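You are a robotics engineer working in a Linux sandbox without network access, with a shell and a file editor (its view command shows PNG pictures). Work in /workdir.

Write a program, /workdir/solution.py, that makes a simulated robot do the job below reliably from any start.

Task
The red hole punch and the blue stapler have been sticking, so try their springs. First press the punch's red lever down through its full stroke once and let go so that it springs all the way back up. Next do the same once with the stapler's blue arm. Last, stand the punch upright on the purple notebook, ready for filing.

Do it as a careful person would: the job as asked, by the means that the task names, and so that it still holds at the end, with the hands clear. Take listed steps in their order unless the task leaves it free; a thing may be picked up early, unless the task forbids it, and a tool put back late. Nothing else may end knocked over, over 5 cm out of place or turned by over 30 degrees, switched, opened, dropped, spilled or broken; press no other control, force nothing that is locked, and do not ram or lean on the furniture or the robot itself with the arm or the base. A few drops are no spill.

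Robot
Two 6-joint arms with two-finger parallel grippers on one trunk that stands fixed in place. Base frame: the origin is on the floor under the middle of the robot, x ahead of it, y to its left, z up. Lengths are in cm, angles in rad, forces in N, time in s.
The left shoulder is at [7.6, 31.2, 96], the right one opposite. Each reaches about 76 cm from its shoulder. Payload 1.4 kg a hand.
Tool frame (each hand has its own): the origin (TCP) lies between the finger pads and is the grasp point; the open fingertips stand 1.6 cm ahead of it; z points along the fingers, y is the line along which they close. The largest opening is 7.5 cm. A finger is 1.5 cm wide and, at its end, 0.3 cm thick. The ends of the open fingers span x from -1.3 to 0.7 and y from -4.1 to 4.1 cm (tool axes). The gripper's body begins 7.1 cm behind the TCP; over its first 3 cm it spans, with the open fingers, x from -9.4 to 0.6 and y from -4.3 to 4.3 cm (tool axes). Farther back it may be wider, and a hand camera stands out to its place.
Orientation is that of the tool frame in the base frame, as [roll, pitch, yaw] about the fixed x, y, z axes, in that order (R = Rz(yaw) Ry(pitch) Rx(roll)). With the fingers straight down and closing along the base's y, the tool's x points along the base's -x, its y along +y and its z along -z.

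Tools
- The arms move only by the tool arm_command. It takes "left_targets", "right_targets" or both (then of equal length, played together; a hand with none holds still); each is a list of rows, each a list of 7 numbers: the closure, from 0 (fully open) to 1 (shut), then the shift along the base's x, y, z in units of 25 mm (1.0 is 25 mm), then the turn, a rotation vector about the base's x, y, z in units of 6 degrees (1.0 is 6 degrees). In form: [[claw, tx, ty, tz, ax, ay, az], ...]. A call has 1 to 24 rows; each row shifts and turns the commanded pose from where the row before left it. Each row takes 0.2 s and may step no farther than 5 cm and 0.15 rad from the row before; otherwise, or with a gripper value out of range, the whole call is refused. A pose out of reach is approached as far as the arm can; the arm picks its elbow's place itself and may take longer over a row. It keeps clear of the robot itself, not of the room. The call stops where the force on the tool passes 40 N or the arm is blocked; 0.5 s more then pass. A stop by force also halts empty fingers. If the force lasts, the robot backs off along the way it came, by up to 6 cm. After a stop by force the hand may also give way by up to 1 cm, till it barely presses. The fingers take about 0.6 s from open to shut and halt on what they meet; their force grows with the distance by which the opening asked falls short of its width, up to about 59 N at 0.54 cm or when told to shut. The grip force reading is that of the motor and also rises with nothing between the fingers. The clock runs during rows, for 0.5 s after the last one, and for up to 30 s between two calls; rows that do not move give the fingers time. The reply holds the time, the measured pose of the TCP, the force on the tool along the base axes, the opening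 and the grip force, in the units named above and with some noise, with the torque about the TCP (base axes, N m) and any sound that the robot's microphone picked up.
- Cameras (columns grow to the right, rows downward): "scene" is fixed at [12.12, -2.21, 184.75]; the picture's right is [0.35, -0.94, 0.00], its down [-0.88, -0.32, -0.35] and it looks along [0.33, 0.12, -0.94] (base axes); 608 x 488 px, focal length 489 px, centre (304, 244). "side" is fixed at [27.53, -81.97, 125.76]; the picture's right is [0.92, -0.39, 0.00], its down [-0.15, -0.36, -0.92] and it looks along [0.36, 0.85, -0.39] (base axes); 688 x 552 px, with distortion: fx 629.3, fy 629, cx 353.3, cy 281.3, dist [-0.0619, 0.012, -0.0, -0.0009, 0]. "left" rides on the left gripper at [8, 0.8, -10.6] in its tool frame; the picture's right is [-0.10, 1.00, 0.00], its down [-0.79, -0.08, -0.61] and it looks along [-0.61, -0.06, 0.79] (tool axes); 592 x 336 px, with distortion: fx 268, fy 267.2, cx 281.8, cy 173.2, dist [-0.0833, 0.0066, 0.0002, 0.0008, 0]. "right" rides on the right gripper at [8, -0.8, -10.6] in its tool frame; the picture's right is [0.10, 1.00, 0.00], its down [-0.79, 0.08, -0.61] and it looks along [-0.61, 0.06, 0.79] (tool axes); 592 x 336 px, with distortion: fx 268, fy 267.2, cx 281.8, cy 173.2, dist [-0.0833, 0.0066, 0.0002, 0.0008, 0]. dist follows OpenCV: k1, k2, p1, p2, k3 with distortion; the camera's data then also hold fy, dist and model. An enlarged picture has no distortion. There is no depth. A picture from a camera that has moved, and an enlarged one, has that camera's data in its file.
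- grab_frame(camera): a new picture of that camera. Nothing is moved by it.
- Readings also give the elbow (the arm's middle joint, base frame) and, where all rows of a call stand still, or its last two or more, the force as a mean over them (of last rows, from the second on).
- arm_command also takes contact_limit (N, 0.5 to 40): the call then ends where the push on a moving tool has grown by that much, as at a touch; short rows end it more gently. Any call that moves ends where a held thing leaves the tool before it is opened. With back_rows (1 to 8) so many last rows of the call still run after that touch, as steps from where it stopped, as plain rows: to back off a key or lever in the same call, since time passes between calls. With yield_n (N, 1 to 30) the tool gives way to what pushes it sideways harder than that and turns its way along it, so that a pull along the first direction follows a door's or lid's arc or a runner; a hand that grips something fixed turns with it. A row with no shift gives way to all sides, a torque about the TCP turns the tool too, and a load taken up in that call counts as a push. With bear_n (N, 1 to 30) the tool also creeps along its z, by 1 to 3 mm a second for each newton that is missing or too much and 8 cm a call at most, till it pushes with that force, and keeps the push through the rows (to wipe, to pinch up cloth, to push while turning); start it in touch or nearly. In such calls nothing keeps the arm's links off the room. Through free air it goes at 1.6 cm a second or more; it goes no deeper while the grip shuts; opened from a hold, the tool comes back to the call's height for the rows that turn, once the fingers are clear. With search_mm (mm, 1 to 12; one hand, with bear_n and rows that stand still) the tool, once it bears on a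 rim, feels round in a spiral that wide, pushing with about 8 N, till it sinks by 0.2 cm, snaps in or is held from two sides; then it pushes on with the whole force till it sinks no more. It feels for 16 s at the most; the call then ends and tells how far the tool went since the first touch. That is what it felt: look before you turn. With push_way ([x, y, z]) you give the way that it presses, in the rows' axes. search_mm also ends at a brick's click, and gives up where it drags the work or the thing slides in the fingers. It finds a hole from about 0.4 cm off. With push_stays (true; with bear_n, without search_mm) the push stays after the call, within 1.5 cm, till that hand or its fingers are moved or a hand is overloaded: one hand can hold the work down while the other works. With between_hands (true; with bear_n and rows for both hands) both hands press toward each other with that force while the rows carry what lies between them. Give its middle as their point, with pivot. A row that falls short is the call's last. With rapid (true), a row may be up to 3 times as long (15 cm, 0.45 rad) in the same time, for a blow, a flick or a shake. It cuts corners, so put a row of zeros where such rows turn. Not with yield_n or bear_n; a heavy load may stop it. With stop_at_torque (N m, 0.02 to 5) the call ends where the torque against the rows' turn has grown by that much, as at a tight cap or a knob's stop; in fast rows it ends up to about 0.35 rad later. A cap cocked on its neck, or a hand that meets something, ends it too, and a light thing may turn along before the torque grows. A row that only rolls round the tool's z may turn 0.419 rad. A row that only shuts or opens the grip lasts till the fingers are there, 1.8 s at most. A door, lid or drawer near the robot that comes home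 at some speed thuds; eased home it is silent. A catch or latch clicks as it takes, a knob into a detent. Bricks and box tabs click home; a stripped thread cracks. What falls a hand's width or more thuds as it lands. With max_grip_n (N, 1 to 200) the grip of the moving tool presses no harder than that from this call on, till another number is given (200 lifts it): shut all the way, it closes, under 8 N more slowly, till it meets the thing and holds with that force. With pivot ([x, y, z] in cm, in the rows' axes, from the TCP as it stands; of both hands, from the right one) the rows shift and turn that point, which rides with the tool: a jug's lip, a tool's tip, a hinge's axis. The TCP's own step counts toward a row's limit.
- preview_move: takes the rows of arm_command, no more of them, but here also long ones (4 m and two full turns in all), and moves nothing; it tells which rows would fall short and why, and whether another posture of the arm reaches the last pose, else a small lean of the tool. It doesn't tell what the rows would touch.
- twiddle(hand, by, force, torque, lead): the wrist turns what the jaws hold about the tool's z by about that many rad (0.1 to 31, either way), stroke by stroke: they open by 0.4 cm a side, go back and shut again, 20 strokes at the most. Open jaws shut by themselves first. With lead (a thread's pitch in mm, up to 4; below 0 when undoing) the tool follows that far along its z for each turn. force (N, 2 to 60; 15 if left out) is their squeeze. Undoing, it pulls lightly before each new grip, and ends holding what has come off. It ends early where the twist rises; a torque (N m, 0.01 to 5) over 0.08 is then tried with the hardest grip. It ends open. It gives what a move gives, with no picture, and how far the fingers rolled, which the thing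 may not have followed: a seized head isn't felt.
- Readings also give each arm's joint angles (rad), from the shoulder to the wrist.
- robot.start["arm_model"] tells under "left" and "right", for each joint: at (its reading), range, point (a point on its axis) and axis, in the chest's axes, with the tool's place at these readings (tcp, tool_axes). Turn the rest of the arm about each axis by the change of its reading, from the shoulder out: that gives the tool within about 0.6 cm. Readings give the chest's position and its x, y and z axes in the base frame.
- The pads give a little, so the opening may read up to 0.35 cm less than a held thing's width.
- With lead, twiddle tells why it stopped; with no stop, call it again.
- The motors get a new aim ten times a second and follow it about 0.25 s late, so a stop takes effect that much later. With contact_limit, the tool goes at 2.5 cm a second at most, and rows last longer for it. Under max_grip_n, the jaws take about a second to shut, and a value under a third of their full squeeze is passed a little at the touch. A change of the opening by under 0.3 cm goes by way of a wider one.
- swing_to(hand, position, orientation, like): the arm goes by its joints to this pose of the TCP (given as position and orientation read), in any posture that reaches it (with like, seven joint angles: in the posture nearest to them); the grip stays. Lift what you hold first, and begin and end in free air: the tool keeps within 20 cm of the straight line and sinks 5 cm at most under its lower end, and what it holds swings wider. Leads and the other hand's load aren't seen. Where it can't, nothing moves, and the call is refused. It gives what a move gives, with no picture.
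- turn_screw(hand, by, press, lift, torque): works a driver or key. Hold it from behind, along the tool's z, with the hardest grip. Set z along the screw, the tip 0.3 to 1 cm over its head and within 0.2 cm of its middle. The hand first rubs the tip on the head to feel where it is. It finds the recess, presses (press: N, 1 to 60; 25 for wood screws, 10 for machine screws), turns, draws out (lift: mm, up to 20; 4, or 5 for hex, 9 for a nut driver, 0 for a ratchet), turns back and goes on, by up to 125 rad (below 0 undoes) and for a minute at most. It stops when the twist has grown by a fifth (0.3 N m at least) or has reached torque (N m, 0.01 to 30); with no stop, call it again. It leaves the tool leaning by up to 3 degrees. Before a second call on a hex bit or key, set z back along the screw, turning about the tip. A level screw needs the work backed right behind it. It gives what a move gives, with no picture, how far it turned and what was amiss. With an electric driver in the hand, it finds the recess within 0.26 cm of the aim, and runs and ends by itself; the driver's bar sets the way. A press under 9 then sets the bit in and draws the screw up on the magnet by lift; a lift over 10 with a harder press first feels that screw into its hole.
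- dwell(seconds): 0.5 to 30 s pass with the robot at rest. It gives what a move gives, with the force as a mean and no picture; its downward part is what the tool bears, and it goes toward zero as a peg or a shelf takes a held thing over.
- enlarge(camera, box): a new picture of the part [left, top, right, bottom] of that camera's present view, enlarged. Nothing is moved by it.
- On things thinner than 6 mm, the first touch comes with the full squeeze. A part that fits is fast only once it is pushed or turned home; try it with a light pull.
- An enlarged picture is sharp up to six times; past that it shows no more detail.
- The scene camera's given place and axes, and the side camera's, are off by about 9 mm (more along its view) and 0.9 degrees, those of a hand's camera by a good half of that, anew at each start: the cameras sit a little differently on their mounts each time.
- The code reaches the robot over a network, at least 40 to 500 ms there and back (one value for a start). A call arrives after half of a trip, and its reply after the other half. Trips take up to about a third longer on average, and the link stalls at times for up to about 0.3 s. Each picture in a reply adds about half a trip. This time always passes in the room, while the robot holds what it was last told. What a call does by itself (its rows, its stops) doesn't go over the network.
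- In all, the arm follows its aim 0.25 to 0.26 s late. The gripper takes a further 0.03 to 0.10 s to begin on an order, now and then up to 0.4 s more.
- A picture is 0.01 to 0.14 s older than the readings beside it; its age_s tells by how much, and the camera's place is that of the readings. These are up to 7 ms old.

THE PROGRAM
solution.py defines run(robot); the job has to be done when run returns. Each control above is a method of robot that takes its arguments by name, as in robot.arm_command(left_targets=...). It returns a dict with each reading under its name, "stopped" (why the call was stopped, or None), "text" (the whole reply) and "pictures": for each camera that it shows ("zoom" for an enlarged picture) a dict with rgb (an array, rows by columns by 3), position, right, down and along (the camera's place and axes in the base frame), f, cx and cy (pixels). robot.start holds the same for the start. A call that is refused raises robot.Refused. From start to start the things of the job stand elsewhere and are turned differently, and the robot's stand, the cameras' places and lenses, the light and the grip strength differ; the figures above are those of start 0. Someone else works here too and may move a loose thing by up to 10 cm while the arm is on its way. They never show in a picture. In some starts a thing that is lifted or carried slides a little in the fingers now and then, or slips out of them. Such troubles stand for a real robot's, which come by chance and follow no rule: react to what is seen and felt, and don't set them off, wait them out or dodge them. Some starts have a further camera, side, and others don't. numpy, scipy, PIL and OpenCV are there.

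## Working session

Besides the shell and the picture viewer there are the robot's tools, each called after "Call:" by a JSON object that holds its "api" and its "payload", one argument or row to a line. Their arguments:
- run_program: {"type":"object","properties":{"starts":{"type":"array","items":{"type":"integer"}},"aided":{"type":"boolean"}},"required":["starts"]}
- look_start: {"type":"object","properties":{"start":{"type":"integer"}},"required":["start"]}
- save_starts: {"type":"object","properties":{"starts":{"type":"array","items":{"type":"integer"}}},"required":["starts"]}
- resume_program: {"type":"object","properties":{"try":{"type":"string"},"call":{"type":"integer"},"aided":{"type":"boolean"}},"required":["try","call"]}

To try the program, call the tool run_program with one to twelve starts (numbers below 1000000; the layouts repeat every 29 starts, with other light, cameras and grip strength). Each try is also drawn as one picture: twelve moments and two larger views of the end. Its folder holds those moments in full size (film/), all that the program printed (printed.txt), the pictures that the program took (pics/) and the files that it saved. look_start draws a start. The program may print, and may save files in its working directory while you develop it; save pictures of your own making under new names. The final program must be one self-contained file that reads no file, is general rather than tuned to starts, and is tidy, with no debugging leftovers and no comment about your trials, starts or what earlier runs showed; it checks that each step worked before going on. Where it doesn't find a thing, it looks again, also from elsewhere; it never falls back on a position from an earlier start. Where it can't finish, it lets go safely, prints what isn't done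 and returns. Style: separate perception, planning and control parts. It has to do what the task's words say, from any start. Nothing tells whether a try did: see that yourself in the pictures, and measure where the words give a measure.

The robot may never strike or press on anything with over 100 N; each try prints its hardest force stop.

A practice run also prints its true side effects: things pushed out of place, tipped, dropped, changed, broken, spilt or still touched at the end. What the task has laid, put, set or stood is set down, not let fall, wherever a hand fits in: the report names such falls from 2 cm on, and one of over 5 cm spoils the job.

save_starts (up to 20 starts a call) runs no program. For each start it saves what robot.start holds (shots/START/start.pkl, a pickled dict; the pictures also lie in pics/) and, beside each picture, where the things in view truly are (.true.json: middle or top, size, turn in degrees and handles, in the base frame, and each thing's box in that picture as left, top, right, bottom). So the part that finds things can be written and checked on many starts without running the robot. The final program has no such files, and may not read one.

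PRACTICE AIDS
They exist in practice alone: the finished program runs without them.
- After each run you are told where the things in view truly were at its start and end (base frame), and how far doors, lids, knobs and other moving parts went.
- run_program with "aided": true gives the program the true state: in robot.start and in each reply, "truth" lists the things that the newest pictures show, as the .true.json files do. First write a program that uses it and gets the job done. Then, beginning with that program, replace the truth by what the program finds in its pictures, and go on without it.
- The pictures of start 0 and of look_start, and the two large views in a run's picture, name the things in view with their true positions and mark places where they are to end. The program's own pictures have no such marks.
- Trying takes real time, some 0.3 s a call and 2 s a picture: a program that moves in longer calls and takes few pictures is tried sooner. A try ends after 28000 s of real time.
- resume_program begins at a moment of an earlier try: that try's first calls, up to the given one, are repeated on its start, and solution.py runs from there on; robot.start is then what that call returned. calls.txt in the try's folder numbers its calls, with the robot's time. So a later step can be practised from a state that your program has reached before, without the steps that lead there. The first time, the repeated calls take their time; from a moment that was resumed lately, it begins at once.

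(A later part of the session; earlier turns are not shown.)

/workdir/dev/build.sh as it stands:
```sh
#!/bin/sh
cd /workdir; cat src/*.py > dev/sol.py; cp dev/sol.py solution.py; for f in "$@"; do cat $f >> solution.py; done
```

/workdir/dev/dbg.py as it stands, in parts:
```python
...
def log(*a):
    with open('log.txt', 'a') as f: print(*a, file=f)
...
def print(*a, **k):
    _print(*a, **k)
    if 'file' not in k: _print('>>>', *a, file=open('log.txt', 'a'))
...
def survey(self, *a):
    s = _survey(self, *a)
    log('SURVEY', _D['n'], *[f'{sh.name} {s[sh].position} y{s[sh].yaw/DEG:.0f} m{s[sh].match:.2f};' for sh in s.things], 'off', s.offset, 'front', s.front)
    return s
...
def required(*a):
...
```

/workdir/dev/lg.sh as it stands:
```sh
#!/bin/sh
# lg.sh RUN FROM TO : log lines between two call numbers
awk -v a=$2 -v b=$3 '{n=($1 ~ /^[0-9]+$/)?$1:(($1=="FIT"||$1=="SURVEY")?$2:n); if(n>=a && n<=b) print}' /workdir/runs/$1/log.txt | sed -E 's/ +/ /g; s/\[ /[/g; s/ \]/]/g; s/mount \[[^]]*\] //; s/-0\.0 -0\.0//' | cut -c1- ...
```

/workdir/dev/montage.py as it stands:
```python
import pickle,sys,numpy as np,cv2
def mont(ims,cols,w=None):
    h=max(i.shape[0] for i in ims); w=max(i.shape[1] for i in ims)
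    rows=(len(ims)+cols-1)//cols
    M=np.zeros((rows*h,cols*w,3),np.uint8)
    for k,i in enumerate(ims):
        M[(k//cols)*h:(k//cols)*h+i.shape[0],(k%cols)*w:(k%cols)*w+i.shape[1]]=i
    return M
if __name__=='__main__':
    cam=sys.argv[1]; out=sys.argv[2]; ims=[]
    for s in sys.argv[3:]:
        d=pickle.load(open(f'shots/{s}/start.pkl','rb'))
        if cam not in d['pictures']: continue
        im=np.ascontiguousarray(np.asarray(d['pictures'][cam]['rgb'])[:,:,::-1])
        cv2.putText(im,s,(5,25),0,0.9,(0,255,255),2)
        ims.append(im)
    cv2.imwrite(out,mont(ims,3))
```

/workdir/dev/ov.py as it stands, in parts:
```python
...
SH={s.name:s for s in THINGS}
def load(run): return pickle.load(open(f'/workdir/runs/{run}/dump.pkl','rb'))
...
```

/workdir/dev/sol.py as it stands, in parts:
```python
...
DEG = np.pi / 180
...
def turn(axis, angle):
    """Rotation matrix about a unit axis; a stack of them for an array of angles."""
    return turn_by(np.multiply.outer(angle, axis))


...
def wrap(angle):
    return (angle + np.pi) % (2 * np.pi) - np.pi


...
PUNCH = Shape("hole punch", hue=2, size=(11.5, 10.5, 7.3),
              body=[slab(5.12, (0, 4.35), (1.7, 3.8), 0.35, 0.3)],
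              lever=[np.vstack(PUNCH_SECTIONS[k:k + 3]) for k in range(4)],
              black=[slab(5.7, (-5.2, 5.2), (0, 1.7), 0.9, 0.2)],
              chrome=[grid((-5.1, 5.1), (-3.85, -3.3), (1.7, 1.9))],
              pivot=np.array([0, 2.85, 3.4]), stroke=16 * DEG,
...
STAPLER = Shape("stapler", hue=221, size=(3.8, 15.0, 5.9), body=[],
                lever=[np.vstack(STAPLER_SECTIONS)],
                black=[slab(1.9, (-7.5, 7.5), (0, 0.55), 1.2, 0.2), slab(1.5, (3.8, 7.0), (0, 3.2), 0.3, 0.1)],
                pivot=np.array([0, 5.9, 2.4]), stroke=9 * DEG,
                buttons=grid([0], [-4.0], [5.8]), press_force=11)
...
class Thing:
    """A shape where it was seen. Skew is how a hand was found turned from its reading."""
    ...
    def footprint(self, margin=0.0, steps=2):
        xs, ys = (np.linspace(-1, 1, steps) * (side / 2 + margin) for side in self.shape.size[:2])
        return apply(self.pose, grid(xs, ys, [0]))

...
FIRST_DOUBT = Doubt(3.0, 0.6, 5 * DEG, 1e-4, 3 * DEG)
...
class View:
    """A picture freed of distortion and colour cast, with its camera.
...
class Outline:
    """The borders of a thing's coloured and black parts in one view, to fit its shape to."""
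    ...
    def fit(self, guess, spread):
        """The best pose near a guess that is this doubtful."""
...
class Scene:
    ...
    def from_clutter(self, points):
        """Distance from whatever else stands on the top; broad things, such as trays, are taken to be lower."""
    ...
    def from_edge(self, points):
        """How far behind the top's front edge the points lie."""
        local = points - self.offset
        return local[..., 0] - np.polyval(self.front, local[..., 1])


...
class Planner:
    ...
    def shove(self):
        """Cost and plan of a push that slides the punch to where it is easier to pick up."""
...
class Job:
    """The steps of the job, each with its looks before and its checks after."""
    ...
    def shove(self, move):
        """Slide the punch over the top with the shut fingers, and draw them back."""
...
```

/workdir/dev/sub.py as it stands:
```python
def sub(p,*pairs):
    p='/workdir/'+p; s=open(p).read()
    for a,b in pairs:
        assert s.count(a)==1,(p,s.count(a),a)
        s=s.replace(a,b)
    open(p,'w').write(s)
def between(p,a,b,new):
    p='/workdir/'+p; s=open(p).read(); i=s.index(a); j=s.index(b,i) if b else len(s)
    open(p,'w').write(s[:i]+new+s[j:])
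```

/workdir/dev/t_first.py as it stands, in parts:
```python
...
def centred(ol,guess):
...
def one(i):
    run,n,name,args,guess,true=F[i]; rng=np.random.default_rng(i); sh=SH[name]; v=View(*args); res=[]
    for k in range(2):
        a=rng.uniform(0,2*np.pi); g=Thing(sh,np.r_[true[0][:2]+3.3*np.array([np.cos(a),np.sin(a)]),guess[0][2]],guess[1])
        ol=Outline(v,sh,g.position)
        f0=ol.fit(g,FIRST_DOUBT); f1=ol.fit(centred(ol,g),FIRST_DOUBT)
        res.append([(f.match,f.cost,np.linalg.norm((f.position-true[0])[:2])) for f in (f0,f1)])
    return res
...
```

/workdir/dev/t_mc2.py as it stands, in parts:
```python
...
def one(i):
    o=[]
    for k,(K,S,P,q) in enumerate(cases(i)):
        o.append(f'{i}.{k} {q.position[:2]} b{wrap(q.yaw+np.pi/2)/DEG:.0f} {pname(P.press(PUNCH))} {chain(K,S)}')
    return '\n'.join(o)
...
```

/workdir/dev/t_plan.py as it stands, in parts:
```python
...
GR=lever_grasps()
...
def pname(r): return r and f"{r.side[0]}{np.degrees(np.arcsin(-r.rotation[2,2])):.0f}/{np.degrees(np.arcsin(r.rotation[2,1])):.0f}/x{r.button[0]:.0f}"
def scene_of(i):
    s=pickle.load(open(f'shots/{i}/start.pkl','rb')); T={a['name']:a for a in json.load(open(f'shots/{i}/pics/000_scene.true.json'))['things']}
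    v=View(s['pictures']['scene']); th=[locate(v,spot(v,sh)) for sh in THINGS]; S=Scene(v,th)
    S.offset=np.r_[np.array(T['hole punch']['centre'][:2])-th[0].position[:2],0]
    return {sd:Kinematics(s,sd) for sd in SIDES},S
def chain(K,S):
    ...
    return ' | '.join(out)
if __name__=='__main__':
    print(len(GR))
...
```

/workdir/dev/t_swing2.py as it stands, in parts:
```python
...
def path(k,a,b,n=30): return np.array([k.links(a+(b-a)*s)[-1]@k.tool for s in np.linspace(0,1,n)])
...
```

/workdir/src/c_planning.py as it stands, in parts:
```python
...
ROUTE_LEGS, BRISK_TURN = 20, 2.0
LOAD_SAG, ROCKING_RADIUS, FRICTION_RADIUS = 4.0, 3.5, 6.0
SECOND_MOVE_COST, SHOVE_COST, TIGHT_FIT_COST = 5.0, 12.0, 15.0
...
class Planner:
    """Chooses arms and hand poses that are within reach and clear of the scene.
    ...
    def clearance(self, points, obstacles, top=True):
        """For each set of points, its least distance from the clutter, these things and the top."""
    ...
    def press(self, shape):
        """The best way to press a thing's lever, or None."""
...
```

```bash
cd /workdir && d=$(ls -d runs/*_start253 | tail -1); echo $d; grep -v "^FIT" $d/log.txt | cut -c1-170 | head -40
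```

```text
runs/040_start253
  79 l swing -> [ 22.12  52.29 102.9 ] F [1.9 2.4 1.3] w 7.49 sl75 P[56.6, 30.5, 81.9] y160 t0 -0.0 -0.0 
  80 r swing -> [ 22.02 -52.14 102.96] F [ 0.2 -0.2 -0.6] w 7.49 sl75 P[56.6, 30.5, 81.9] y160 t0 -0.0 -0.0 
SURVEY 82 hole punch [56.89 30.52 80.  ] y159 m0.98; stapler [59.31 10.   80.  ] y-90 m0.97; notebook [ 55.44 -24.15  80.  ] y88 m0.99; off [-0.52 -0.68  0.  ] front [ 0.
PLAN left SHOVE at [5.75 4.   1.  ] by [-6.34  2.96  0.  ] slope 50 y_z 0.0 expect [-3.4   0.54] 32
  83 l swing -> [44.92 32.92 99.89] F [1.1 1.1 0.5] w 7.49 sl39 P[56.6, 30.5, 81.9] y160 t0 -0.0 -0.0 
  84 l swing -> [44.78 32.9  92.39] F [ 0.5 -0.3  2. ] w 7.49 sl49 P[56.6, 30.5, 81.9] y160 t0 -0.0 -0.0 
  86 l [0. 0. 0.] -> [44.78 32.86 92.27] F [-0.7  0.1  0.6] w 0.0 sl50 P[56.6, 30.5, 81.9] y160 t0 -0.0 -0.0 
  87 l [ 1.8  -3.78 -8.31] -> [46.62 28.95 84.06] F [-1.  -0.2  2.8] w 0.0 sl51 P[56.6, 30.5, 81.9] y160 t0 -0.0 -0.0 
  89 l [ 1.93 -0.06 -2.45] -> [48.17 29.   81.33] F [-4.3  1.3  2.3] w 0.0 sl52 P[56.6, 30.5, 81.9] y160 t0 -0.0 -0.0 
  90 l [ 0.38 -0.11  0.28] -> [48.6  28.91 81.56] F [-3.4  0.6  1.7] w 0.0 sl52 P[56.6, 30.5, 81.9] y160 t0 -0.0 -0.0 
  91 l [ 5.83 -5.21 -0.2 ] -> [54.12 24.06 81.6 ] F [-7.3  2.2  2. ] w 0.0 sl52 P[60.4, 29.1, 81.9] y-174 t0 -0.0 -0.0 
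  92 l [-6.39  1.19  1.62] -> [48.36 24.73 82.69] F [ 6.1 -1.2 -2. ] w 0.0 sl53 P[60.4, 29.1, 81.9] y-174 t0 -0.0 -0.0 
  93 l [ 0.    0.   13.81] -> [48.26 24.93 96.07] F [-0.1 -0.6 -2.5] w 0.0 sl54 P[60.4, 29.1, 81.9] y-174 t0 -0.0 -0.0 
  94 l swing -> [ 47.43  24.99 104.27] F [ 3.3 -0.8  2.5] w 0.0 sl42 P[60.4, 29.1, 81.9] y-174 t0 -0.0 -0.0 
  95 l swing -> [ 22.04  51.99 102.65] F [ 1.2 -0.9 -1.7] w 0.0 sl76 P[60.4, 29.1, 81.9] y-174 t0 -0.0 -0.0 
  96 l [0. 0. 0.] -> [ 22.07  51.97 102.66] F [ 0.5  0.9 -0.8] w 7.49 sl76 P[60.4, 29.1, 81.9] y-174 t0 -0.0 -0.0 
SURVEY 98 hole punch [61.02 28.87 80.01] y-175 m0.97; stapler [59.53  9.77 80.  ] y-90 m0.97; notebook [ 55.66 -24.38  80.  ] y88 m0.99; off [-0.3  -0.92  0.  ] front [ 0
PLAN left d90/m35/u2.2 aside [55.02 22.87 80.  ] yaw -150 h 8.5
  99 l swing -> [ 49.81  29.81 103.36] F [ 4.6 -0.2  0.9] w 7.49 sl24 P[60.4, 29.1, 81.9] y-174 t0 -0.0 -0.0 
  100 l swing -> [50.32 29.7  95.35] F [ 0.6 -0.2  1.5] w 7.49 sl34 P[60.4, 29.1, 81.9] y-174 t0 -0.0 -0.0 
  102 l [0. 0. 0.] -> [50.29 29.78 95.24] F [ 0.3 -0.   1.7] w 6.01 sl34 P[60.4, 29.1, 81.9] y-174 t0 -0.0 -0.0 
  103 l [ 2.85  0.71 -6.26] -> [52.63 30.5  88.56] F [-4.2 -0.2  2.9] w 6.01 sl36 P[60.4, 29.1, 81.9] y-174 t0 -0.0 -0.0 
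  105 l [ 2.73  0.45 -1.1 ] -> [55.38 31.03 87.57] F [-6.7  0.6  2.5] w 6.01 sl36 P[60.4, 29.1, 81.9] y-174 t0 -0.0 -0.0 
  107 l [ 3.11  0.65 -2.24] -> [58.49 31.56 85.41] F [-5.7 -0.5  2.5] w 6.01 sl35 P[60.4, 29.1, 81.9] y-174 t0 -0.0 -0.0 
  108 l [0. 0. 0.] -> [59.88 30.99 87.08] F [-2.3 -0.5  1.3] w 1.83 sl31 P[61.5, 28.5, 83.0] y-165 t11 (far_down -1 side 12) 0.9 -0.0 
  109 l [ 1.74 -0.18  9.08] -> [59.15 31.33 90.44] F [-0.2  0.  -6.7] w 0.94 sl41 P[58.8, 29.0, 85.3] y-156 t36 (far_down 8 side 35) -0.0 -0.0 
  110 l [0. 0. 0.] -> [59.12 31.31 90.47] F [-1.  -0.2 -6. ] w 0.9 sl41 P[58.7, 29.0, 85.3] y-156 t37 (far_down 8 side 35) -0.0 -0.0 
  111 l [1.11 0.19 3.44] -> [60.03 31.33 92.93] F [-3.1 -0.2 -6.1] w 0.9 sl37 P[60.0, 28.9, 87.8] y-157 t33 (far_down 6 side 33) -0.0 -0.0 
  112 l [0.2  0.17 0.98] -> [60.41 31.52 93.88] F [-3.8  0.9 -6.9] w 0.9 sl35 P[60.6, 29.2, 88.8] y-157 t31 (far_down 4 side 31) -0.0 -0.0 
  113 l [-6.01 -5.82  1.28] -> [55.28 25.84 97.74] F [-6.8  4.6 -3.9] w 0.9 sl31 P[57.0, 24.6, 92.3] y-130 t27 (far_down 4 side 27) -0.0 -0.0 
  114 l [-0.26 -0.17 -4.33] -> [54.91 25.8  94.2 ] F [ 0.6 -0.5 -1.5] w 0.9 sl34 P[56.5, 24.3, 88.7] y-129 t30 (far_down 5 side 30) -0.0 -0.0 
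  115 l [ 0.   0.  -0.8] -> [54.89 25.79 93.33] F [ 1.4 -1.3 -1.1] w 0.9 sl34 P[56.5, 24.3, 87.8] y-129 t30 (far_down 4 side 30) -0.0 -0.0 
  116 l [ 0.   0.  -0.8] -> [54.94 25.76 92.62] F [ 0.4 -0.7 -1. ] w 0.9 sl34 P[56.5, 24.2, 87.1] y-129 t30 (far_down 5 side 30) -0.0 -0.0 
  117 l [ 0.   0.  -0.8] -> [54.94 25.74 91.84] F [-0.3 -0.4 -1.3] w 0.9 sl35 P[56.5, 24.2, 86.4] y-129 t30 (far_down 5 side 30) -0.0 -0.0 
  118 l [ 0.   0.  -0.8] -> [54.94 25.74 91.02] F [ 0.6 -0.5 -1. ] w 0.9 sl35 P[56.5, 24.2, 85.5] y-129 t30 (far_down 5 side 30) -0.0 -0.0 
  119 l [ 0.   0.  -0.8] -> [54.95 25.75 90.18] F [-0.7  0.1 -0.7] w 0.9 sl34 P[56.5, 24.2, 84.7] y-129 t30 (far_down 5 side 30) -0.0 -0.0 
  120 l [ 0.   0.  -0.8] -> [55.19 25.66 90.03] F [-1.8  0.1  0.3] w 0.9 sl34 P[56.9, 24.1, 84.6] y-129 t30 (far_down 4 side 29) -0.0 -0.0 
  121 l [ 0.   0.  -0.8] -> [55.37 25.63 89.82] F [-0.  -1.2  1.4] w 0.9 sl33 P[57.2, 24.1, 84.5] y-130 t29 (far_down 2 side 29) -0.0 -0.0 
  122 l [-0.29 -0.17 -0.62] -> [55.35 25.59 89.77] F [-1.6  1.4  1. ] w 0.9 sl33 P[57.2, 24.0, 84.5] y-130 t29 (far_down 1 side 29) -0.0 -0.0 
  123 l [-3.47 -1.67 -4.19] -> [52.08 23.85 85.76] F [0.4 0.6 2.3] w 6.04 sl35 P[56.0, 23.9, 81.9] y-138 t0 -0.0 -0.0 
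```

```bash
cd /workdir && cat > dev/x10.py <<'EOF'

# ---- skip presses; first move must be a shove, then stop
Job.press = lambda *a: None
def _shelve(self):
    for k in range(2):
        self.survey(PUNCH); P = self.planner; P.whim = partial(self.dice.uniform, 0, 6 * k)
        move = required(P.shove()[1], 'no shove'); self.shove(move)
    self.survey(PUNCH)
Job.shelve = _shelve
EOF
sh dev/build.sh dev/dbg.py dev/x10.py
```

```text
(no output)
```

Call:
{"api": "run_program", "payload": {
  "starts": [261,262,263,264,268,270,273,282],
  "aided": true
}}

```text
start 261: the program ran to its end; ended at 79 s after 35 calls; force stops 0; side effects: none; picture: runs/041_start261/film.png
truly, at the start (base frame, cm): hole punch lever middle [55.7, 20.6, 85.8], turned to -0.0 degrees (shut 0.0, open 16.0); stapler arm middle [59.1, 5.0, 84.1], turned to -0.0 degrees (shut 0.0, open 9.0); hole punch middle [56.6, 20.1, 81.9], turned -120.0 degrees; notebook middle [63.3, -27.9, 80.6], turned 0.0 degrees; mug middle [60.7, -8.0, 84.7], turned 150.0 degrees
truly, at the end (base frame, cm): hole punch lever middle [63.3, 18.3, 85.8], turned to -0.0 degrees (shut 0.0, open 16.0); stapler arm middle [59.1, 5.0, 84.1], turned to -0.0 degrees (shut 0.0, open 9.0); hole punch middle [64.4, 18.5, 81.9], turned -80.0 degrees; notebook middle [63.3, -27.9, 80.6], turned 0.0 degrees; sponge middle [58.7, -45.0, 81.6]
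truly, parts that move: hole punch lever turns from 0 (shut) to 16 (open) degrees: -0 at the start, -0 to -0 on the way, -0 at the end; stapler arm turns from 0 (shut) to 9 (open) degrees: -0 at the start, -0 to -0 on the way, -0 at the end; top sideboard drawer slides from 0 (shut) to 308 (open) mm: 0 at the start, 0 to 0 on the way, 0 at the end; middle sideboard drawer slides from 0 (shut) to 308 (open) mm: 0 at the start, 0 to 0 on the way, 0 at the end
Done.

start 262: the program ran to its end; ended at 81 s after 36 calls; force stops 0; side effects: none; picture: runs/041_start262/film.png
truly, at the start (base frame, cm): hole punch lever middle [62.8, 20.5, 85.8], turned to -0.0 degrees (shut 0.0, open 16.0); stapler arm middle [59.1, 10.0, 84.1], turned to -0.0 degrees (shut 0.0, open 9.0); hole punch middle [62.6, 21.5, 81.9], turned 10.0 degrees; notebook middle [60.7, -21.8, 80.6], turned 174.0 degrees; sponge middle [58.7, -40.0, 81.6]; mug middle [60.7, -3.0, 84.7], turned 150.0 degrees; spray bottle middle [76.7, -38.0, 93.5], turned -90.0 degrees; spray bottle trigger middle [76.7, -34.3, 102.5], turned to -0.0 degrees (shut 0.0, open 20.0); stapler middle [59.0, 10.0, 81.6], turned 0.0 degrees; tumbler middle [78.7, -10.0, 84.6], turned 0.0 degrees
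truly, at the end (base frame, cm): hole punch lever middle [66.6, 20.1, 85.8], turned to -0.0 degrees (shut 0.0, open 16.0); stapler arm middle [59.1, 10.0, 84.1], turned to -0.0 degrees (shut 0.0, open 9.0); hole punch middle [66.9, 21.1, 81.9], turned -14.0 degrees; notebook middle [60.7, -21.8, 80.6], turned 174.0 degrees; sponge middle [58.7, -40.0, 81.6]
truly, parts that move: hole punch lever turns from 0 (shut) to 16 (open) degrees: -0 at the start, -0 to -0 on the way, -0 at the end; stapler arm turns from 0 (shut) to 9 (open) degrees: -0 at the start, -0 to -0 on the way, -0 at the end; spray bottle trigger turns from 0 (shut) to 20 (open) degrees: -0 at the start, -0 to -0 on the way, -0 at the end; top sideboard drawer slides from 0 (shut) to 308 (open) mm: 0 at the start, 0 to 0 on the way, 0 at the end; middle sideboard drawer slides from 0 (shut) to 308 (open) mm: 0 at the start, 0 to 0 on the way, 0 at the end
Done.

start 263: the program ran to its end; ended at 74 s after 37 calls; force stops 0; side effects: none; picture: runs/041_start263/film.png
truly, at the start (base frame, cm): hole punch lever middle [67.4, 23.5, 85.8], turned to -0.0 degrees (shut 0.0, open 16.0); stapler arm middle [64.1, 10.0, 84.1], turned to -0.0 degrees (shut 0.0, open 9.0); hole punch middle [66.7, 22.7, 81.9], turned 137.0 degrees; notebook middle [65.5, -23.1, 80.6], turned 89.0 degrees; sponge middle [63.7, -40.0, 81.6]; mug middle [65.7, -3.0, 84.7], turned 150.0 degrees; spray bottle middle [81.7, -38.0, 93.5], turned -90.0 degrees; spray bottle trigger middle [81.7, -34.3, 102.5], turned to -0.0 degrees (shut 0.0, open 20.0)
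truly, at the end (base frame, cm): hole punch lever middle [73.7, 20.9, 85.8], turned to -0.0 degrees (shut 0.0, open 16.0); stapler arm middle [64.1, 10.0, 84.1], turned to -0.0 degrees (shut 0.0, open 9.0); hole punch middle [73.5, 19.9, 81.9], turned 172.0 degrees; notebook middle [65.5, -23.1, 80.6], turned 89.0 degrees
truly, parts that move: hole punch lever turns from 0 (shut) to 16 (open) degrees: -0 at the start, -0 to -0 on the way, -0 at the end; stapler arm turns from 0 (shut) to 9 (open) degrees: -0 at the start, -0 to -0 on the way, -0 at the end; spray bottle trigger turns from 0 (shut) to 20 (open) degrees: -0 at the start, -0 to -0 on the way, -0 at the end; top sideboard drawer slides from 0 (shut) to 308 (open) mm: 0 at the start, 0 to 0 on the way, 0 at the end; middle sideboard drawer slides from 0 (shut) to 308 (open) mm: 0 at the start, 0 to 0 on the way, 0 at the end
Done.

start 264: the program ran to its end; ended at 125 s after 53 calls; force stops 0; side effects: none; picture: runs/041_start264/film.png
truly, at the start (base frame, cm): hole punch lever middle [52.8, 27.8, 85.8], turned to -0.0 degrees (shut 0.0, open 16.0); stapler arm middle [59.1, 10.0, 84.1], turned to -0.0 degrees (shut 0.0, open 9.0); hole punch middle [53.4, 26.9, 81.9], turned -147.0 degrees; notebook middle [57.3, -21.0, 80.6], turned 101.0 degrees; sponge middle [58.7, -40.0, 81.6]; mug middle [60.7, -3.0, 84.7], turned 150.0 degrees; spray bottle middle [76.7, -38.0, 93.5], turned -90.0 degrees; spray bottle trigger middle [76.7, -34.3, 102.5], turned to -0.0 degrees (shut 0.0, open 20.0); tumbler middle [78.7, -10.0, 84.6], turned 0.0 degrees
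truly, at the end (base frame, cm): hole punch lever middle [69.1, 21.1, 85.8], turned to -0.0 degrees (shut 0.0, open 16.0); stapler arm middle [59.1, 10.0, 84.1], turned to -0.0 degrees (shut 0.0, open 9.0); hole punch middle [70.1, 20.8, 81.9], turned -102.0 degrees; notebook middle [57.3, -21.0, 80.6], turned 101.0 degrees; sponge middle [58.7, -40.0, 81.6]
truly, parts that move: hole punch lever turns from 0 (shut) to 16 (open) degrees: -0 at the start, -0 to -0 on the way, -0 at the end; stapler arm turns from 0 (shut) to 9 (open) degrees: -0 at the start, -0 to -0 on the way, -0 at the end; spray bottle trigger turns from 0 (shut) to 20 (open) degrees: -0 at the start, -0 to -0 on the way, -0 at the end; top sideboard drawer slides from 0 (shut) to 308 (open) mm: 0 at the start, 0 to 0 on the way, 0 at the end; middle sideboard drawer slides from 0 (shut) to 308 (open) mm: 0 at the start, 0 to 0 on the way, 0 at the end
Trying again: the hole punch does not stand as it did
Done.

start 268: the program ran to its end; ended at 86 s after 31 calls; force stops 0; side effects: none; picture: runs/041_start268/film.png
truly, at the start (base frame, cm): hole punch lever middle [68.3, 25.0, 85.8], turned to -0.0 degrees (shut 0.0, open 16.0); stapler arm middle [64.1, 5.0, 84.1], turned to -0.0 degrees (shut 0.0, open 9.0); hole punch middle [69.2, 24.6, 81.9], turned -115.0 degrees; notebook middle [66.0, -27.0, 80.6], turned 0.0 degrees; sponge middle [63.7, -45.0, 81.6]; mug middle [65.7, -8.0, 84.7], turned 150.0 degrees; spray bottle middle [81.7, -43.0, 93.5], turned -90.0 degrees; stapler middle [64.0, 5.0, 81.6], turned 0.0 degrees
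truly, at the end (base frame, cm): hole punch lever middle [72.4, 22.2, 85.8], turned to -0.0 degrees (shut 0.0, open 16.0); stapler arm middle [64.1, 5.0, 84.1], turned to -0.0 degrees (shut 0.0, open 9.0); hole punch middle [73.4, 22.2, 81.9], turned -90.0 degrees; notebook middle [66.0, -27.0, 80.6], turned 0.0 degrees
truly, parts that move: hole punch lever turns from 0 (shut) to 16 (open) degrees: -0 at the start, -0 to -0 on the way, -0 at the end; stapler arm turns from 0 (shut) to 9 (open) degrees: -0 at the start, -0 to -0 on the way, -0 at the end; spray bottle trigger turns from 0 (shut) to 20 (open) degrees: -0 at the start, -0 to -0 on the way, -0 at the end; top sideboard drawer slides from 0 (shut) to 308 (open) mm: 0 at the start, 0 to 0 on the way, 0 at the end; middle sideboard drawer slides from 0 (shut) to 308 (open) mm: 0 at the start, 0 to 0 on the way, 0 at the end
Trying again: no shove
Trying again: no shove
Trying again: no shove
Trying again: no shove
Trying again: no shove
Not done (no shove): stand the punch on the notebook

start 270: the program ran to its end; ended at 91 s after 37 calls; force stops 0; side effects: none; picture: runs/041_start270/film.png
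truly, at the start (base frame, cm): hole punch lever middle [60.0, 26.5, 85.8], turned to -0.0 degrees (shut 0.0, open 16.0); stapler arm middle [64.1, 15.0, 84.1], turned to -0.0 degrees (shut 0.0, open 9.0); hole punch middle [60.9, 27.0, 81.9], turned -59.0 degrees; notebook middle [59.7, -18.8, 80.6], turned -83.0 degrees; sponge middle [63.7, -35.0, 81.6]; mug middle [65.7, 2.0, 84.7], turned 150.0 degrees; spray bottle middle [81.7, -33.0, 93.5], turned -90.0 degrees; spray bottle trigger middle [81.7, -29.3, 102.5], turned to -0.0 degrees (shut 0.0, open 20.0)
truly, at the end (base frame, cm): hole punch lever middle [66.1, 30.0, 85.8], turned to -0.0 degrees (shut 0.0, open 16.0); stapler arm middle [64.1, 15.0, 84.1], turned to -0.0 degrees (shut 0.0, open 9.0); hole punch middle [67.0, 30.6, 81.9], turned -59.0 degrees; notebook middle [59.7, -18.8, 80.6], turned -83.0 degrees
truly, parts that move: hole punch lever turns from 0 (shut) to 16 (open) degrees: -0 at the start, -0 to -0 on the way, -0 at the end; stapler arm turns from 0 (shut) to 9 (open) degrees: -0 at the start, -0 to -0 on the way, -0 at the end; spray bottle trigger turns from 0 (shut) to 20 (open) degrees: -0 at the start, -0 to -0 on the way, -0 at the end; top sideboard drawer slides from 0 (shut) to 308 (open) mm: 0 at the start, 0 to 0 on the way, 0 at the end; middle sideboard drawer slides from 0 (shut) to 308 (open) mm: 0 at the start, 0 to 0 on the way, 0 at the end
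Done.

start 273: the program ran to its end; ended at 82 s after 41 calls; force stops 0; side effects: none; picture: runs/041_start273/film.png
truly, at the start (base frame, cm): hole punch lever middle [51.6, 25.4, 85.8], turned to -0.0 degrees (shut 0.0, open 16.0); stapler arm middle [59.1, 10.0, 84.1], turned to -0.0 degrees (shut 0.0, open 9.0); hole punch middle [51.4, 24.4, 81.9], turned 169.0 degrees; notebook middle [58.0, -22.8, 80.6], turned 98.0 degrees; sponge middle [58.7, -40.0, 81.6]; mug middle [60.7, -3.0, 84.7], turned 150.0 degrees; spray bottle middle [76.7, -38.0, 93.5], turned -90.0 degrees; spray bottle trigger middle [76.7, -34.3, 102.5], turned to -0.0 degrees (shut 0.0, open 20.0); tumbler middle [78.7, -10.0, 84.6], turned 0.0 degrees
truly, at the end (base frame, cm): hole punch lever middle [59.4, 27.3, 85.8], turned to -0.0 degrees (shut 0.0, open 16.0); stapler arm middle [59.1, 10.0, 84.1], turned to -0.0 degrees (shut 0.0, open 9.0); hole punch middle [59.9, 26.4, 81.9], turned -152.0 degrees; notebook middle [58.0, -22.8, 80.6], turned 98.0 degrees; sponge middle [58.7, -40.0, 81.6]
truly, parts that move: hole punch lever turns from 0 (shut) to 16 (open) degrees: -0 at the start, -0 to -0 on the way, -0 at the end; stapler arm turns from 0 (shut) to 9 (open) degrees: -0 at the start, -0 to -0 on the way, -0 at the end; spray bottle trigger turns from 0 (shut) to 20 (open) degrees: -0 at the start, -0 to -0 on the way, -0 at the end; top sideboard drawer slides from 0 (shut) to 308 (open) mm: 0 at the start, 0 to 0 on the way, 0 at the end; middle sideboard drawer slides from 0 (shut) to 308 (open) mm: 0 at the start, 0 to 0 on the way, 0 at the end
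Done.

start 282: the program ran to its end; ended at 106 s after 31 calls; force stops 0; side effects: none; picture: runs/041_start282/film.png
truly, at the start (base frame, cm): hole punch lever middle [65.0, 26.0, 85.8], turned to -0.0 degrees (shut 0.0, open 16.0); stapler arm middle [59.1, 10.0, 84.1], turned to -0.0 degrees (shut 0.0, open 9.0); hole punch middle [64.8, 25.0, 81.9], turned 170.0 degrees; notebook middle [55.7, -24.5, 80.6], turned 89.0 degrees; sponge middle [58.7, -40.0, 81.6]; mug middle [60.7, -3.0, 84.7], turned 150.0 degrees; spray bottle middle [76.7, -38.0, 93.5], turned -90.0 degrees; spray bottle trigger middle [76.7, -34.3, 102.5], turned to -0.0 degrees (shut 0.0, open 20.0); tumbler middle [78.7, -10.0, 84.6], turned 0.0 degrees
truly, at the end (base frame, cm): hole punch lever middle [68.7, 25.0, 85.8], turned to -0.0 degrees (shut 0.0, open 16.0); stapler arm middle [59.1, 10.0, 84.1], turned to -0.0 degrees (shut 0.0, open 9.0); hole punch middle [69.0, 24.1, 81.9], turned -162.0 degrees; notebook middle [55.7, -24.5, 80.6], turned 89.0 degrees; sponge middle [58.7, -40.0, 81.6]
truly, parts that move: hole punch lever turns from 0 (shut) to 16 (open) degrees: -0 at the start, -0 to -0 on the way, -0 at the end; stapler arm turns from 0 (shut) to 9 (open) degrees: -0 at the start, -0 to -0 on the way, -0 at the end; spray bottle trigger turns from 0 (shut) to 20 (open) degrees: -0 at the start, -0 to -0 on the way, -0 at the end; top sideboard drawer slides from 0 (shut) to 308 (open) mm: 0 at the start, 0 to 0 on the way, 0 at the end; middle sideboard drawer slides from 0 (shut) to 308 (open) mm: 0 at the start, 0 to 0 on the way, 0 at the end
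Trying again: no shove
Trying again: no shove
Trying again: no shove
Trying again: no shove
Trying again: no shove
Not done (no shove): stand the punch on the notebook
```

```bash
cd /workdir && cat > dev/t_shv.py <<'EOF'
import re,glob,sys,numpy as np
for p in sorted(glob.glob(f'runs/{sys.argv[1]}_*/log.txt')):
    L=open(p).read().split('\n'); last=None; pend=None
    for l in L:
        m=re.search(r'P\[(.*?), (.*?), .*?\] y(\S+) t(\S+)',l)
        if m: last=np.array([float(m[1]),float(m[2]),float(m[3])]); 
        if l.startswith('SURVEY') and pend:
            a=np.radians(pend[1][2]); d=last[:2]-pend[1][:2]
            print(p[5:17],pend[0][5:],'| got',np.round([np.cos(a)*d[0]+np.sin(a)*d[1],-np.sin(a)*d[0]+np.cos(a)*d[1]],1),(last[2]-pend[1][2]+180)%360-180); pend=None
        if 'SHOVE' in l: pend=(l,last)
EOF
python3 dev/t_shv.py 041; grep -h -o "t[1-9][0-9]* " runs/041_*/log.txt | sort | uniq -c; grep -c BLOCK runs/041_*/log.txt
```

```text
041_start261 left SHOVE at [ 4.   -5.25  1.  ] by [0. 7. 0.] slope 50 y_z 0.0 expect [-1.84  4.83] 25 | got [-1.3  5.4] 26.0
041_start261 left SHOVE at [ 4.   -5.25  1.  ] by [1.69 3.63 0.  ] slope 50 y_z 0.0 expect [0.27 2.14] 18 | got [-0.2  2.5] 14.0
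041_start262 left SHOVE at [-5.75  4.    1.  ] by [6.34 2.96 0.  ] slope 50 y_z 0.0 expect [3.4  0.54] -32 | got [ 1.8 -0.4] -9.0
041_start262 left SHOVE at [-5.75  4.    1.  ] by [3.63 1.69 0.  ] slope 50 y_z 0.0 expect [2.16 0.15] -17 | got [ 2.5 -0.3] -15.0
041_start263 left SHOVE at [5.75 4.   1.  ] by [-6.34  2.96  0.  ] slope 50 y_z 0.0 expect [-3.4   0.54] 32 | got [-3.9 -0.6] 21.0
041_start263 left SHOVE at [5.75 4.   1.  ] by [-4.  0.  0.] slope 30 y_z -0.9 expect [-3.02 -1.13] 12 | got [-3.5 -0.8] 14.0
041_start264 left SHOVE at [ 4.   -5.25  1.  ] by [0. 7. 0.] slope 50 y_z 0.0 expect [-1.84  4.83] 25 | got [-6.9  6.6] 10.0
041_start264 left SHOVE at [ 4.   -5.25  1.  ] by [0. 4. 0.] slope 50 y_z 0.0 expect [-1.08  2.96] 13 | got [-2.   3.6] 11.0
041_start264 left SHOVE at [ 4.   -5.25  1.  ] by [2.96 6.34 0.  ] slope 50 y_z 0.0 expect [0.78 3.41] 32 | got [0.4 4.5] 24.0
041_start268 left SHOVE at [ 4.   -5.25  1.  ] by [2.96 6.34 0.  ] slope 50 y_z 0.0 expect [0.78 3.41] 32 | got [0.4 4.8] 25.0
041_start270 left SHOVE at [ 0.   -5.25  1.  ] by [0. 4. 0.] slope 50 y_z 0.0 expect [0. 4.] 0 | got [-0.   3.6] 1.0
041_start270 left SHOVE at [ 0.   -5.25  1.  ] by [0. 4. 0.] slope 50 y_z 0.0 expect [0. 4.] 0 | got [0.1 3.4] -1.0
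041_start273 left SHOVE at [5.75 4.   1.  ] by [-6.34  2.96  0.  ] slope 30 y_z 0.0 expect [-3.4   0.54] 32 | got [-4.   0.1] 26.0
041_start273 left SHOVE at [5.75 4.   1.  ] by [-7.  0.  0.] slope 50 y_z 0.0 expect [-4.93 -1.96] 24 | got [-5.2 -1.6] 13.0
041_start282 left SHOVE at [5.75 4.   1.  ] by [-6.34  2.96  0.  ] slope 50 y_z 0.0 expect [-3.4   0.54] 32 | got [-4.3  0.2] 28.0
runs/041_start261/log.txt:0
runs/041_start262/log.txt:0
runs/041_start263/log.txt:0
runs/041_start264/log.txt:0
runs/041_start268/log.txt:0
runs/041_start270/log.txt:0
runs/041_start273/log.txt:0
runs/041_start282/log.txt:0
```

```bash
cd /workdir && sed -i 's/FRICTION_RADIUS = 4.0, 3.5, 6.0/FRICTION_RADIUS = 4.0, 3.5, 7.5/' src/c_planning.py && sh dev/build.sh && cat > dev/t_mc3.py <<'EOF'
"""coverage when the punch was moved up against something"""
import sys; sys.path.insert(0,'dev')
from t_plan import *
from multiprocessing import Pool
def cases(i,n=4):
    K,S=scene_of(i); p=S.things[PUNCH]; rng=np.random.default_rng(i); k=0
    for _ in range(3000):
        d,a,y=rng.uniform(3,10),rng.uniform(0,360),rng.uniform(-10,10)
        S.things[PUNCH]=replace(p,position=p.position+d*turn(Z,a*DEG)@X,yaw=p.yaw+y*DEG); P=Planner(K,GR,S,lambda:0); q=S[PUNCH]
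        c=S.from_clutter(q.footprint(-0.4,steps=8)).min(); s=P.clearance(q.footprint(steps=8)[None],(STAPLER,),top=False)[0]
        if S.from_edge(q.footprint()).min()<0 or c<=0 or (S.from_clutter(q.footprint(steps=8)).min()>0.3 and s<0.8) or (c>1.0 and s>1.3): continue
        k+=1; yield K,S,P,q
        if k==n: return
def one(i):
    o=[]
    for k,(K,S,P,q) in enumerate(cases(i)):
        o.append(f'{i}.{k} {q.position[:2]} b{wrap(q.yaw+np.pi/2)/DEG:.0f} {pname(P.press(PUNCH))} {chain(K,S)}')
    return '\n'.join(o)
if __name__=='__main__':
    for s in Pool(2).imap(one,list(map(int,sys.argv[1:])) or range(1,22)): print(s,flush=True)
EOF
timeout 570 python3 dev/t_mc3.py > dev/mc3.txt; wc -l dev/mc3.txt; grep -i "none\|shove\|/m[45]5\|d-\?1[0-9][0-9]" dev/mc3.txt
```

```text
84 dev/mc3.txt
2.1 [72.8 27.6] b-141 l45/45/x2 l d136/m55/n1.3 ->[56.8 21.6] b-105 h18 | l d59/m20/n2.2 ->NB b-90 h16
2.2 [71.3 20.5] b-127 l50/40/x2 l d105/m45/n2.2 ->[57.3 20.5] b-90 h9 | l d44/m0/n2.2 ->NB b-80 h16
2.3 [65.1 29.8] b-125 l50/0/x0 l SHOVE [5.8 4. ] [-6.3  3. ] sl50 r0.0 ->[67.9 26.7] b-100 | l d90/m35/u2.2 ->[59.9 20.7] b-75 h8 | l d44/m0/n2.2 ->NB b-80 h16
4.2 [62.  19.3] b102 l55/0/x0 l d-121/m55/u1.75 ->[54.  21.3] b90 h10 | r d-44/m0/n2.2 ->NB b10 h16
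6.0 [58.8 13.6] b92 l60/0/x0 l d-105/m45/u1.3 ->[54.8 15.6] b90 h17 | r d-44/m0/n2.2 ->NB b20 h16
20.3 [66.3 18.9] b102 l55/-35/x0 l d-121/m45/u1.3 ->[54.3 20.9] b90 h10 | r d-44/m0/n2.2 ->NB b10 h16
21.0 [61.9 31.5] b-91 l60/0/x0 l d90/m45/u1.3 ->[53.9 23.5] b-60 h17 | l d29/m0/n2.2 ->NB b-80 h16
```

```bash
cd /workdir && cp -r src dev/src_v9 && python3 dev/lint.py; python3 - <<'EOF'
import sys; sys.path.insert(0,'dev')
from sub import *
sub('dev/t_first.py',("f0=ol.fit(g,FIRST_DOUBT); f1=ol.fit(centred(ol,g),FIRST_DOUBT)","f0=f1=ol.fit(g,FIRST_DOUBT)"))
EOF
time python3 dev/t_first.py; ls dev/*.py
```

```text
unused ['_', '__getitem__', '__init__', '__setitem__', 'run']
undefined []
1583 lines 
[3 3] [0.6 0.6] [1.28 1.28]
('027_start94', 109, 'hole punch') [  0.77 107.12   0.97   0.77 107.12   0.97   0.77 108.13   1.04   0.77 108.13   1.04]
('033_start147', 9, 'hole punch') [ 0.91 73.54  2.84  0.91 73.54  2.84  0.99  6.41  0.89  0.99  6.41  0.89]
dev/dbg.py
dev/exp1.py
dev/exp2.py
dev/exp3.py
dev/exp4.py
dev/feas.py
dev/fitgeo.py
dev/fitgeo2.py
dev/lib0.py
dev/lint.py
dev/m.py
dev/mk_first.py
dev/montage.py
dev/only_survey.py
dev/ov.py
dev/refit.py
dev/res.py
dev/sol.py
dev/sub.py
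dev/sum.py
dev/t1.py
dev/t_232.py
dev/t_253.py
dev/t_block.py
dev/t_block2.py
dev/t_block3.py
dev/t_book.py
dev/t_book2.py
dev/t_case.py
dev/t_depth.py
dev/t_edge.py
dev/t_final.py
dev/t_first.py
dev/t_flip.py
dev/t_flip2.py
dev/t_flip3.py
dev/t_hand.py
dev/t_k.py
dev/t_lean.py
dev/t_map.py
dev/t_mc.py
dev/t_mc2.py
dev/t_mc3.py
dev/t_moved.py
dev/t_off.py
dev/t_perc.py
dev/t_plan.py
dev/t_pr.py
dev/t_pr2.py
dev/t_press.py
dev/t_refit.py
dev/t_room.py
dev/t_route.py
dev/t_shv.py
dev/t_stiff.py
dev/t_swing.py
dev/t_swing2.py
dev/t_why.py
dev/t_why2.py
dev/t_why3.py
dev/t_yaws.py
dev/t_yaws2.py
dev/tips.py
dev/tips2.py
dev/x1.py
dev/x10.py
dev/x2.py
dev/x3.py
dev/x4.py
dev/x5.py
dev/x6.py
dev/x7.py
dev/x8.py
dev/x9.py
real	3m1.299s
user	5m51.523s
sys	0m2.057s
```

```bash
cd /workdir && cat > dev/t_ref2.py <<'EOF'
import sys,glob; sys.path.insert(0,'dev')
from ov import *
from multiprocessing import Pool
def one(p):
    D=pickle.load(open(p,'rb')); o=[]; n=0
    for r in D['fits']:
        if r['name']=='notebook' or tuple(r['spread'])[:2]==(3.0,0.6) or r['n'] not in D['views']: continue
        sh=SH[r['name']]; v=View(*D['views'][r['n']]); g=Thing(sh,*r['guess']); f=Outline(v,sh,g.position).fit(g,r['spread']); n+=1
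        d=np.linalg.norm(f.position-r['found'][0]); da=abs(f.angle-r['found'][2])/DEG
        if d>0.25 or da>1: o.append(f"{p} {r['n']} {r['name']} d{d:.2f} ang {r['found'][2]/DEG:.1f}->{f.angle/DEG:.1f} err {np.linalg.norm((r['found'][0]-r['true'][0])[:2]):.2f}->{np.linalg.norm((f.position-r['true'][0])[:2]):.2f} m{f.match:.2f}")
    return n,o
if __name__=='__main__':
    R=Pool(2).map(one,sorted(glob.glob('runs/03[2567]_*/dump.pkl'))); print(sum(r[0] for r in R))
    for r in R:
        for l in r[1]: print(l)
EOF
time python3 dev/t_ref2.py; cat dev/t_perc.py | head -30
```

```text
410
runs/032_start181/dump.pkl 33 hole punch d0.35 ang 15.5->0.8 err 0.07->0.37 m0.97
runs/035_start20/dump.pkl 16 hole punch d3.93 ang -0.0->-0.0 err 3.46->0.56 m0.97
runs/036_start16/dump.pkl 18 hole punch d0.81 ang 0.0->0.0 err 1.10->0.31 m0.99
runs/037_start241/dump.pkl 18 hole punch d4.22 ang 0.0->0.0 err 6.40->2.74 m0.79
runs/037_start241/dump.pkl 52 hole punch d0.27 ang 13.5->1.2 err 0.27->0.51 m0.98
runs/037_start245/dump.pkl 17 hole punch d4.84 ang 0.0->0.0 err 4.85->0.44 m0.82
runs/037_start253/dump.pkl 17 hole punch d3.70 ang -0.0->0.0 err 4.56->0.87 m0.99
import sys,pickle,json,glob,time; sys.path.insert(0,'dev')
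from sol import *
np.set_printoptions(precision=2,suppress=True,linewidth=200)
def true(T,sh):
    if sh is PUNCH: t=T['hole punch']; return np.array(t['centre'][:2]),t['yaw']
    if sh is STAPLER: t=T['stapler arm']; return np.array(t['pivot'][:2])-[5.9,0],-90
    t=T['notebook']; return np.array(t['centre'][:2]),t['yaw']
def err(f,T):
    p,y=true(T,f.shape); dy=wrap(f.yaw-y*DEG)/DEG
    if f.shape is NOTEBOOK: dy=(dy+90)%180-90
    return f'{f.position[:2]-p} {dy:.1f} m{f.match:.2f}'
if __name__=='__main__':
  for i in range(15):
    s=pickle.load(open(f'shots/{i}/start.pkl','rb')); T={a['name']:a for a in json.load(open(f'shots/{i}/pics/000_scene.true.json'))['things']}
    v=View(s['pictures']['scene']); t0=time.time()
    o=[err(locate(v,spot(v,sh)),T) for sh in THINGS]
    ms=[mount_shift([View(s['pictures'][sd],pose(Rotation.from_euler('xyz',s[sd+'_orientation']).as_matrix(),s[sd+'_position']),7.5)]) for sd in('left','right')]
    print(i,*o,*ms,round(time.time()-t0,1),sep=' | ')
  for d in sorted(glob.glob('runs/003_start*')):
    T,out=pickle.load(open(d+'/zooms.pkl','rb')); o=[]
    for cam,name,p in out[:2]:
        v=View(p); sh=PUNCH if name=='hole punch' else STAPLER; r=spot(v,sh); ol=Outline(v,sh,r.position)
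        o.append(err(locate(v,r),T)); o.append(np.sort([ol.fit(replace(r,yaw=r.yaw+k*np.pi/2),(4,.05,.26,1e-4,1e-4)).cost for k in range(4)]).round(0))
    print(d,*o)
real	2m4.689s
user	3m52.129s
sys	0m1.845s
```

```bash
cd /workdir && sh dev/lg.sh 032_start181 32 33 200; sh dev/lg.sh 037_start241 51 52 200; python3 dev/t_perc.py 2>&1 | head -15 | cut -c1-200; sh dev/build.sh dev/dbg.py
```

```text
 32 l [0. 0. 0.] -> [62.57 28.81 95.75] F [6. -1.1 0.6] w 7.44 sl58 P[69.2, 24.6, 81.9] y-115 t0  
FIT 33 hole punch [69.33 24.92 79.99] yaw -112.0 ang 0.1 skew [-0.93 2.64 0.5] m 0.98 c 16 d [0.05 0.52 0.02] ERR [0.13 0.32 -0.01] 3.0
FIT 33 hole punch [69.23 24.66 79.92] yaw -111.4 ang 15.5 skew [-1.77 3.15 0.45] m 0.82 c 83 d [-0.05 0.26 -0.04] ERR [0.03 0.06 -0.08] 3.6
 51 l [0. 0. 0.] -> [61.65 22.48 95.13] F [0.6 0. -0.8] w 7.45 sl59 P[69.1, 25.4, 81.9] y-66 t0  
FIT 52 hole punch [69.16 25.83 80.4] yaw -63.3 ang 0.5 skew [1.86 1.31 0.91] m 0.98 c 45 d [-0.08 0.04 -0.01] ERR [0.06 0.43 0.4] 2.7
FIT 52 hole punch [69.22 25.64 80.44] yaw -62.6 ang 13.5 skew [1.28 1.08 1.11] m 0.80 c 132 d [-0.03 -0.15 0.03] ERR [0.12 0.24 0.44] 3.4
0 | [2.21 2.45] -0.0 m0.93 | [2.17 2.11] 0.2 m0.97 | [1.97 2.13] -0.0 m0.99 | [0.09 0.19 0.74] | [ 0.54 -0.14 -0.21] | 5.8
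1 | [0.4  0.34] -1.4 m0.96 | [0.14 0.19] -1.1 m0.96 | [-0.67  0.16] -1.1 m0.97 | [ 0.49  0.09 -0.17] | [-0.69  0.16  0.73] | 4.5
2 | [-1.46  2.29] -0.2 m0.98 | [-1.4   2.19] 0.5 m0.96 | [-1.3   2.45] 0.1 m0.99 | [-0.16  0.01  0.32] | [0.57 0.22 0.05] | 3.6
3 | [-0.15  1.22] -0.9 m0.98 | [-0.39  0.93] -0.9 m0.98 | [-1.01  1.14] -0.7 m0.99 | [ 0.5  -0.19  0.09] | [0.42 0.22 0.09] | 3.3
4 | [ 1.23 -0.89] -1.0 m0.98 | [ 1.13 -1.  ] -0.8 m0.98 | [ 0.24 -0.66] -0.8 m0.97 | [-1.02 -0.19  1.  ] | [-0.01 -0.43 -0.37] | 4.3
5 | [-0.18  1.14] -0.9 m0.98 | [-0.08  1.14] 179.6 m0.95 | [-0.57  1.04] -0.1 m0.99 | [-0.45  0.05  1.62] | [ 0.16 -0.2  -0.25] | 3.4
6 | [0.62 0.42] -2.2 m0.97 | [0.51 0.42] -0.7 m0.98 | [-0.14  1.31] 0.0 m0.97 | None | [-0.51 -0.01  0.76] | 6.0
7 | [-0.44  0.15] 0.1 m0.95 | [-0.56  0.05] 0.4 m0.96 | [-0.5   0.15] -0.0 m0.98 | [-0.54  0.09  0.69] | [-0.4   0.18  0.89] | 4.9
8 | [0.78 0.47] -0.6 m0.97 | [0.7  0.36] -0.7 m0.96 | [0.4  0.63] -0.4 m0.99 | [ 0.35 -0.14 -0.42] | [-0.36 -0.12  0.81] | 3.2
9 | [-0.29  2.12] 0.1 m0.96 | [-0.45  1.91] -1.0 m0.96 | [-0.83  1.94] -1.0 m0.99 | [-0.29 -0.14  0.01] | [-0.12 -0.21 -0.21] | 3.5
10 | [-0.17 -0.16] -0.3 m0.95 | [ 0.04 -0.21] -0.2 m0.97 | [-0.29  0.34] -0.5 m0.99 | [ 0.49 -0.26  0.2 ] | [-0.31  0.73  0.62] | 4.0
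11 | [-0.91 -1.27] -0.4 m0.97 | [-1.05 -1.35] -0.5 m0.95 | [-1.42 -1.96] -0.5 m0.98 | [-0.54  0.4   0.66] | [-0.34  0.26 -0.46] | 3.6
12 | [ 0.67 -0.92] -1.0 m0.97 | [ 0.77 -0.91] -0.4 m0.96 | [ 0.48 -0.73] -0.3 m0.99 | [-0.21  0.53 -0.91] | [ 0.2  -0.3  -0.39] | 4.1
13 | [ 0.1  -0.65] -1.1 m0.98 | [ 0.01 -0.61] -0.7 m0.95 | [-0.54 -0.53] -0.5 m0.99 | [-0.48 -0.53 -0.15] | [-0.92  0.    0.68] | 4.7
14 | [-1.21 -0.1 ] -0.1 m0.93 | [-1.02 -0.29] -0.0 m0.97 | [-1.35  0.14] -0.0 m0.99 | [0.25 0.06 0.45] | [ 0.55 -0.46 -0.35] | 6.2
```

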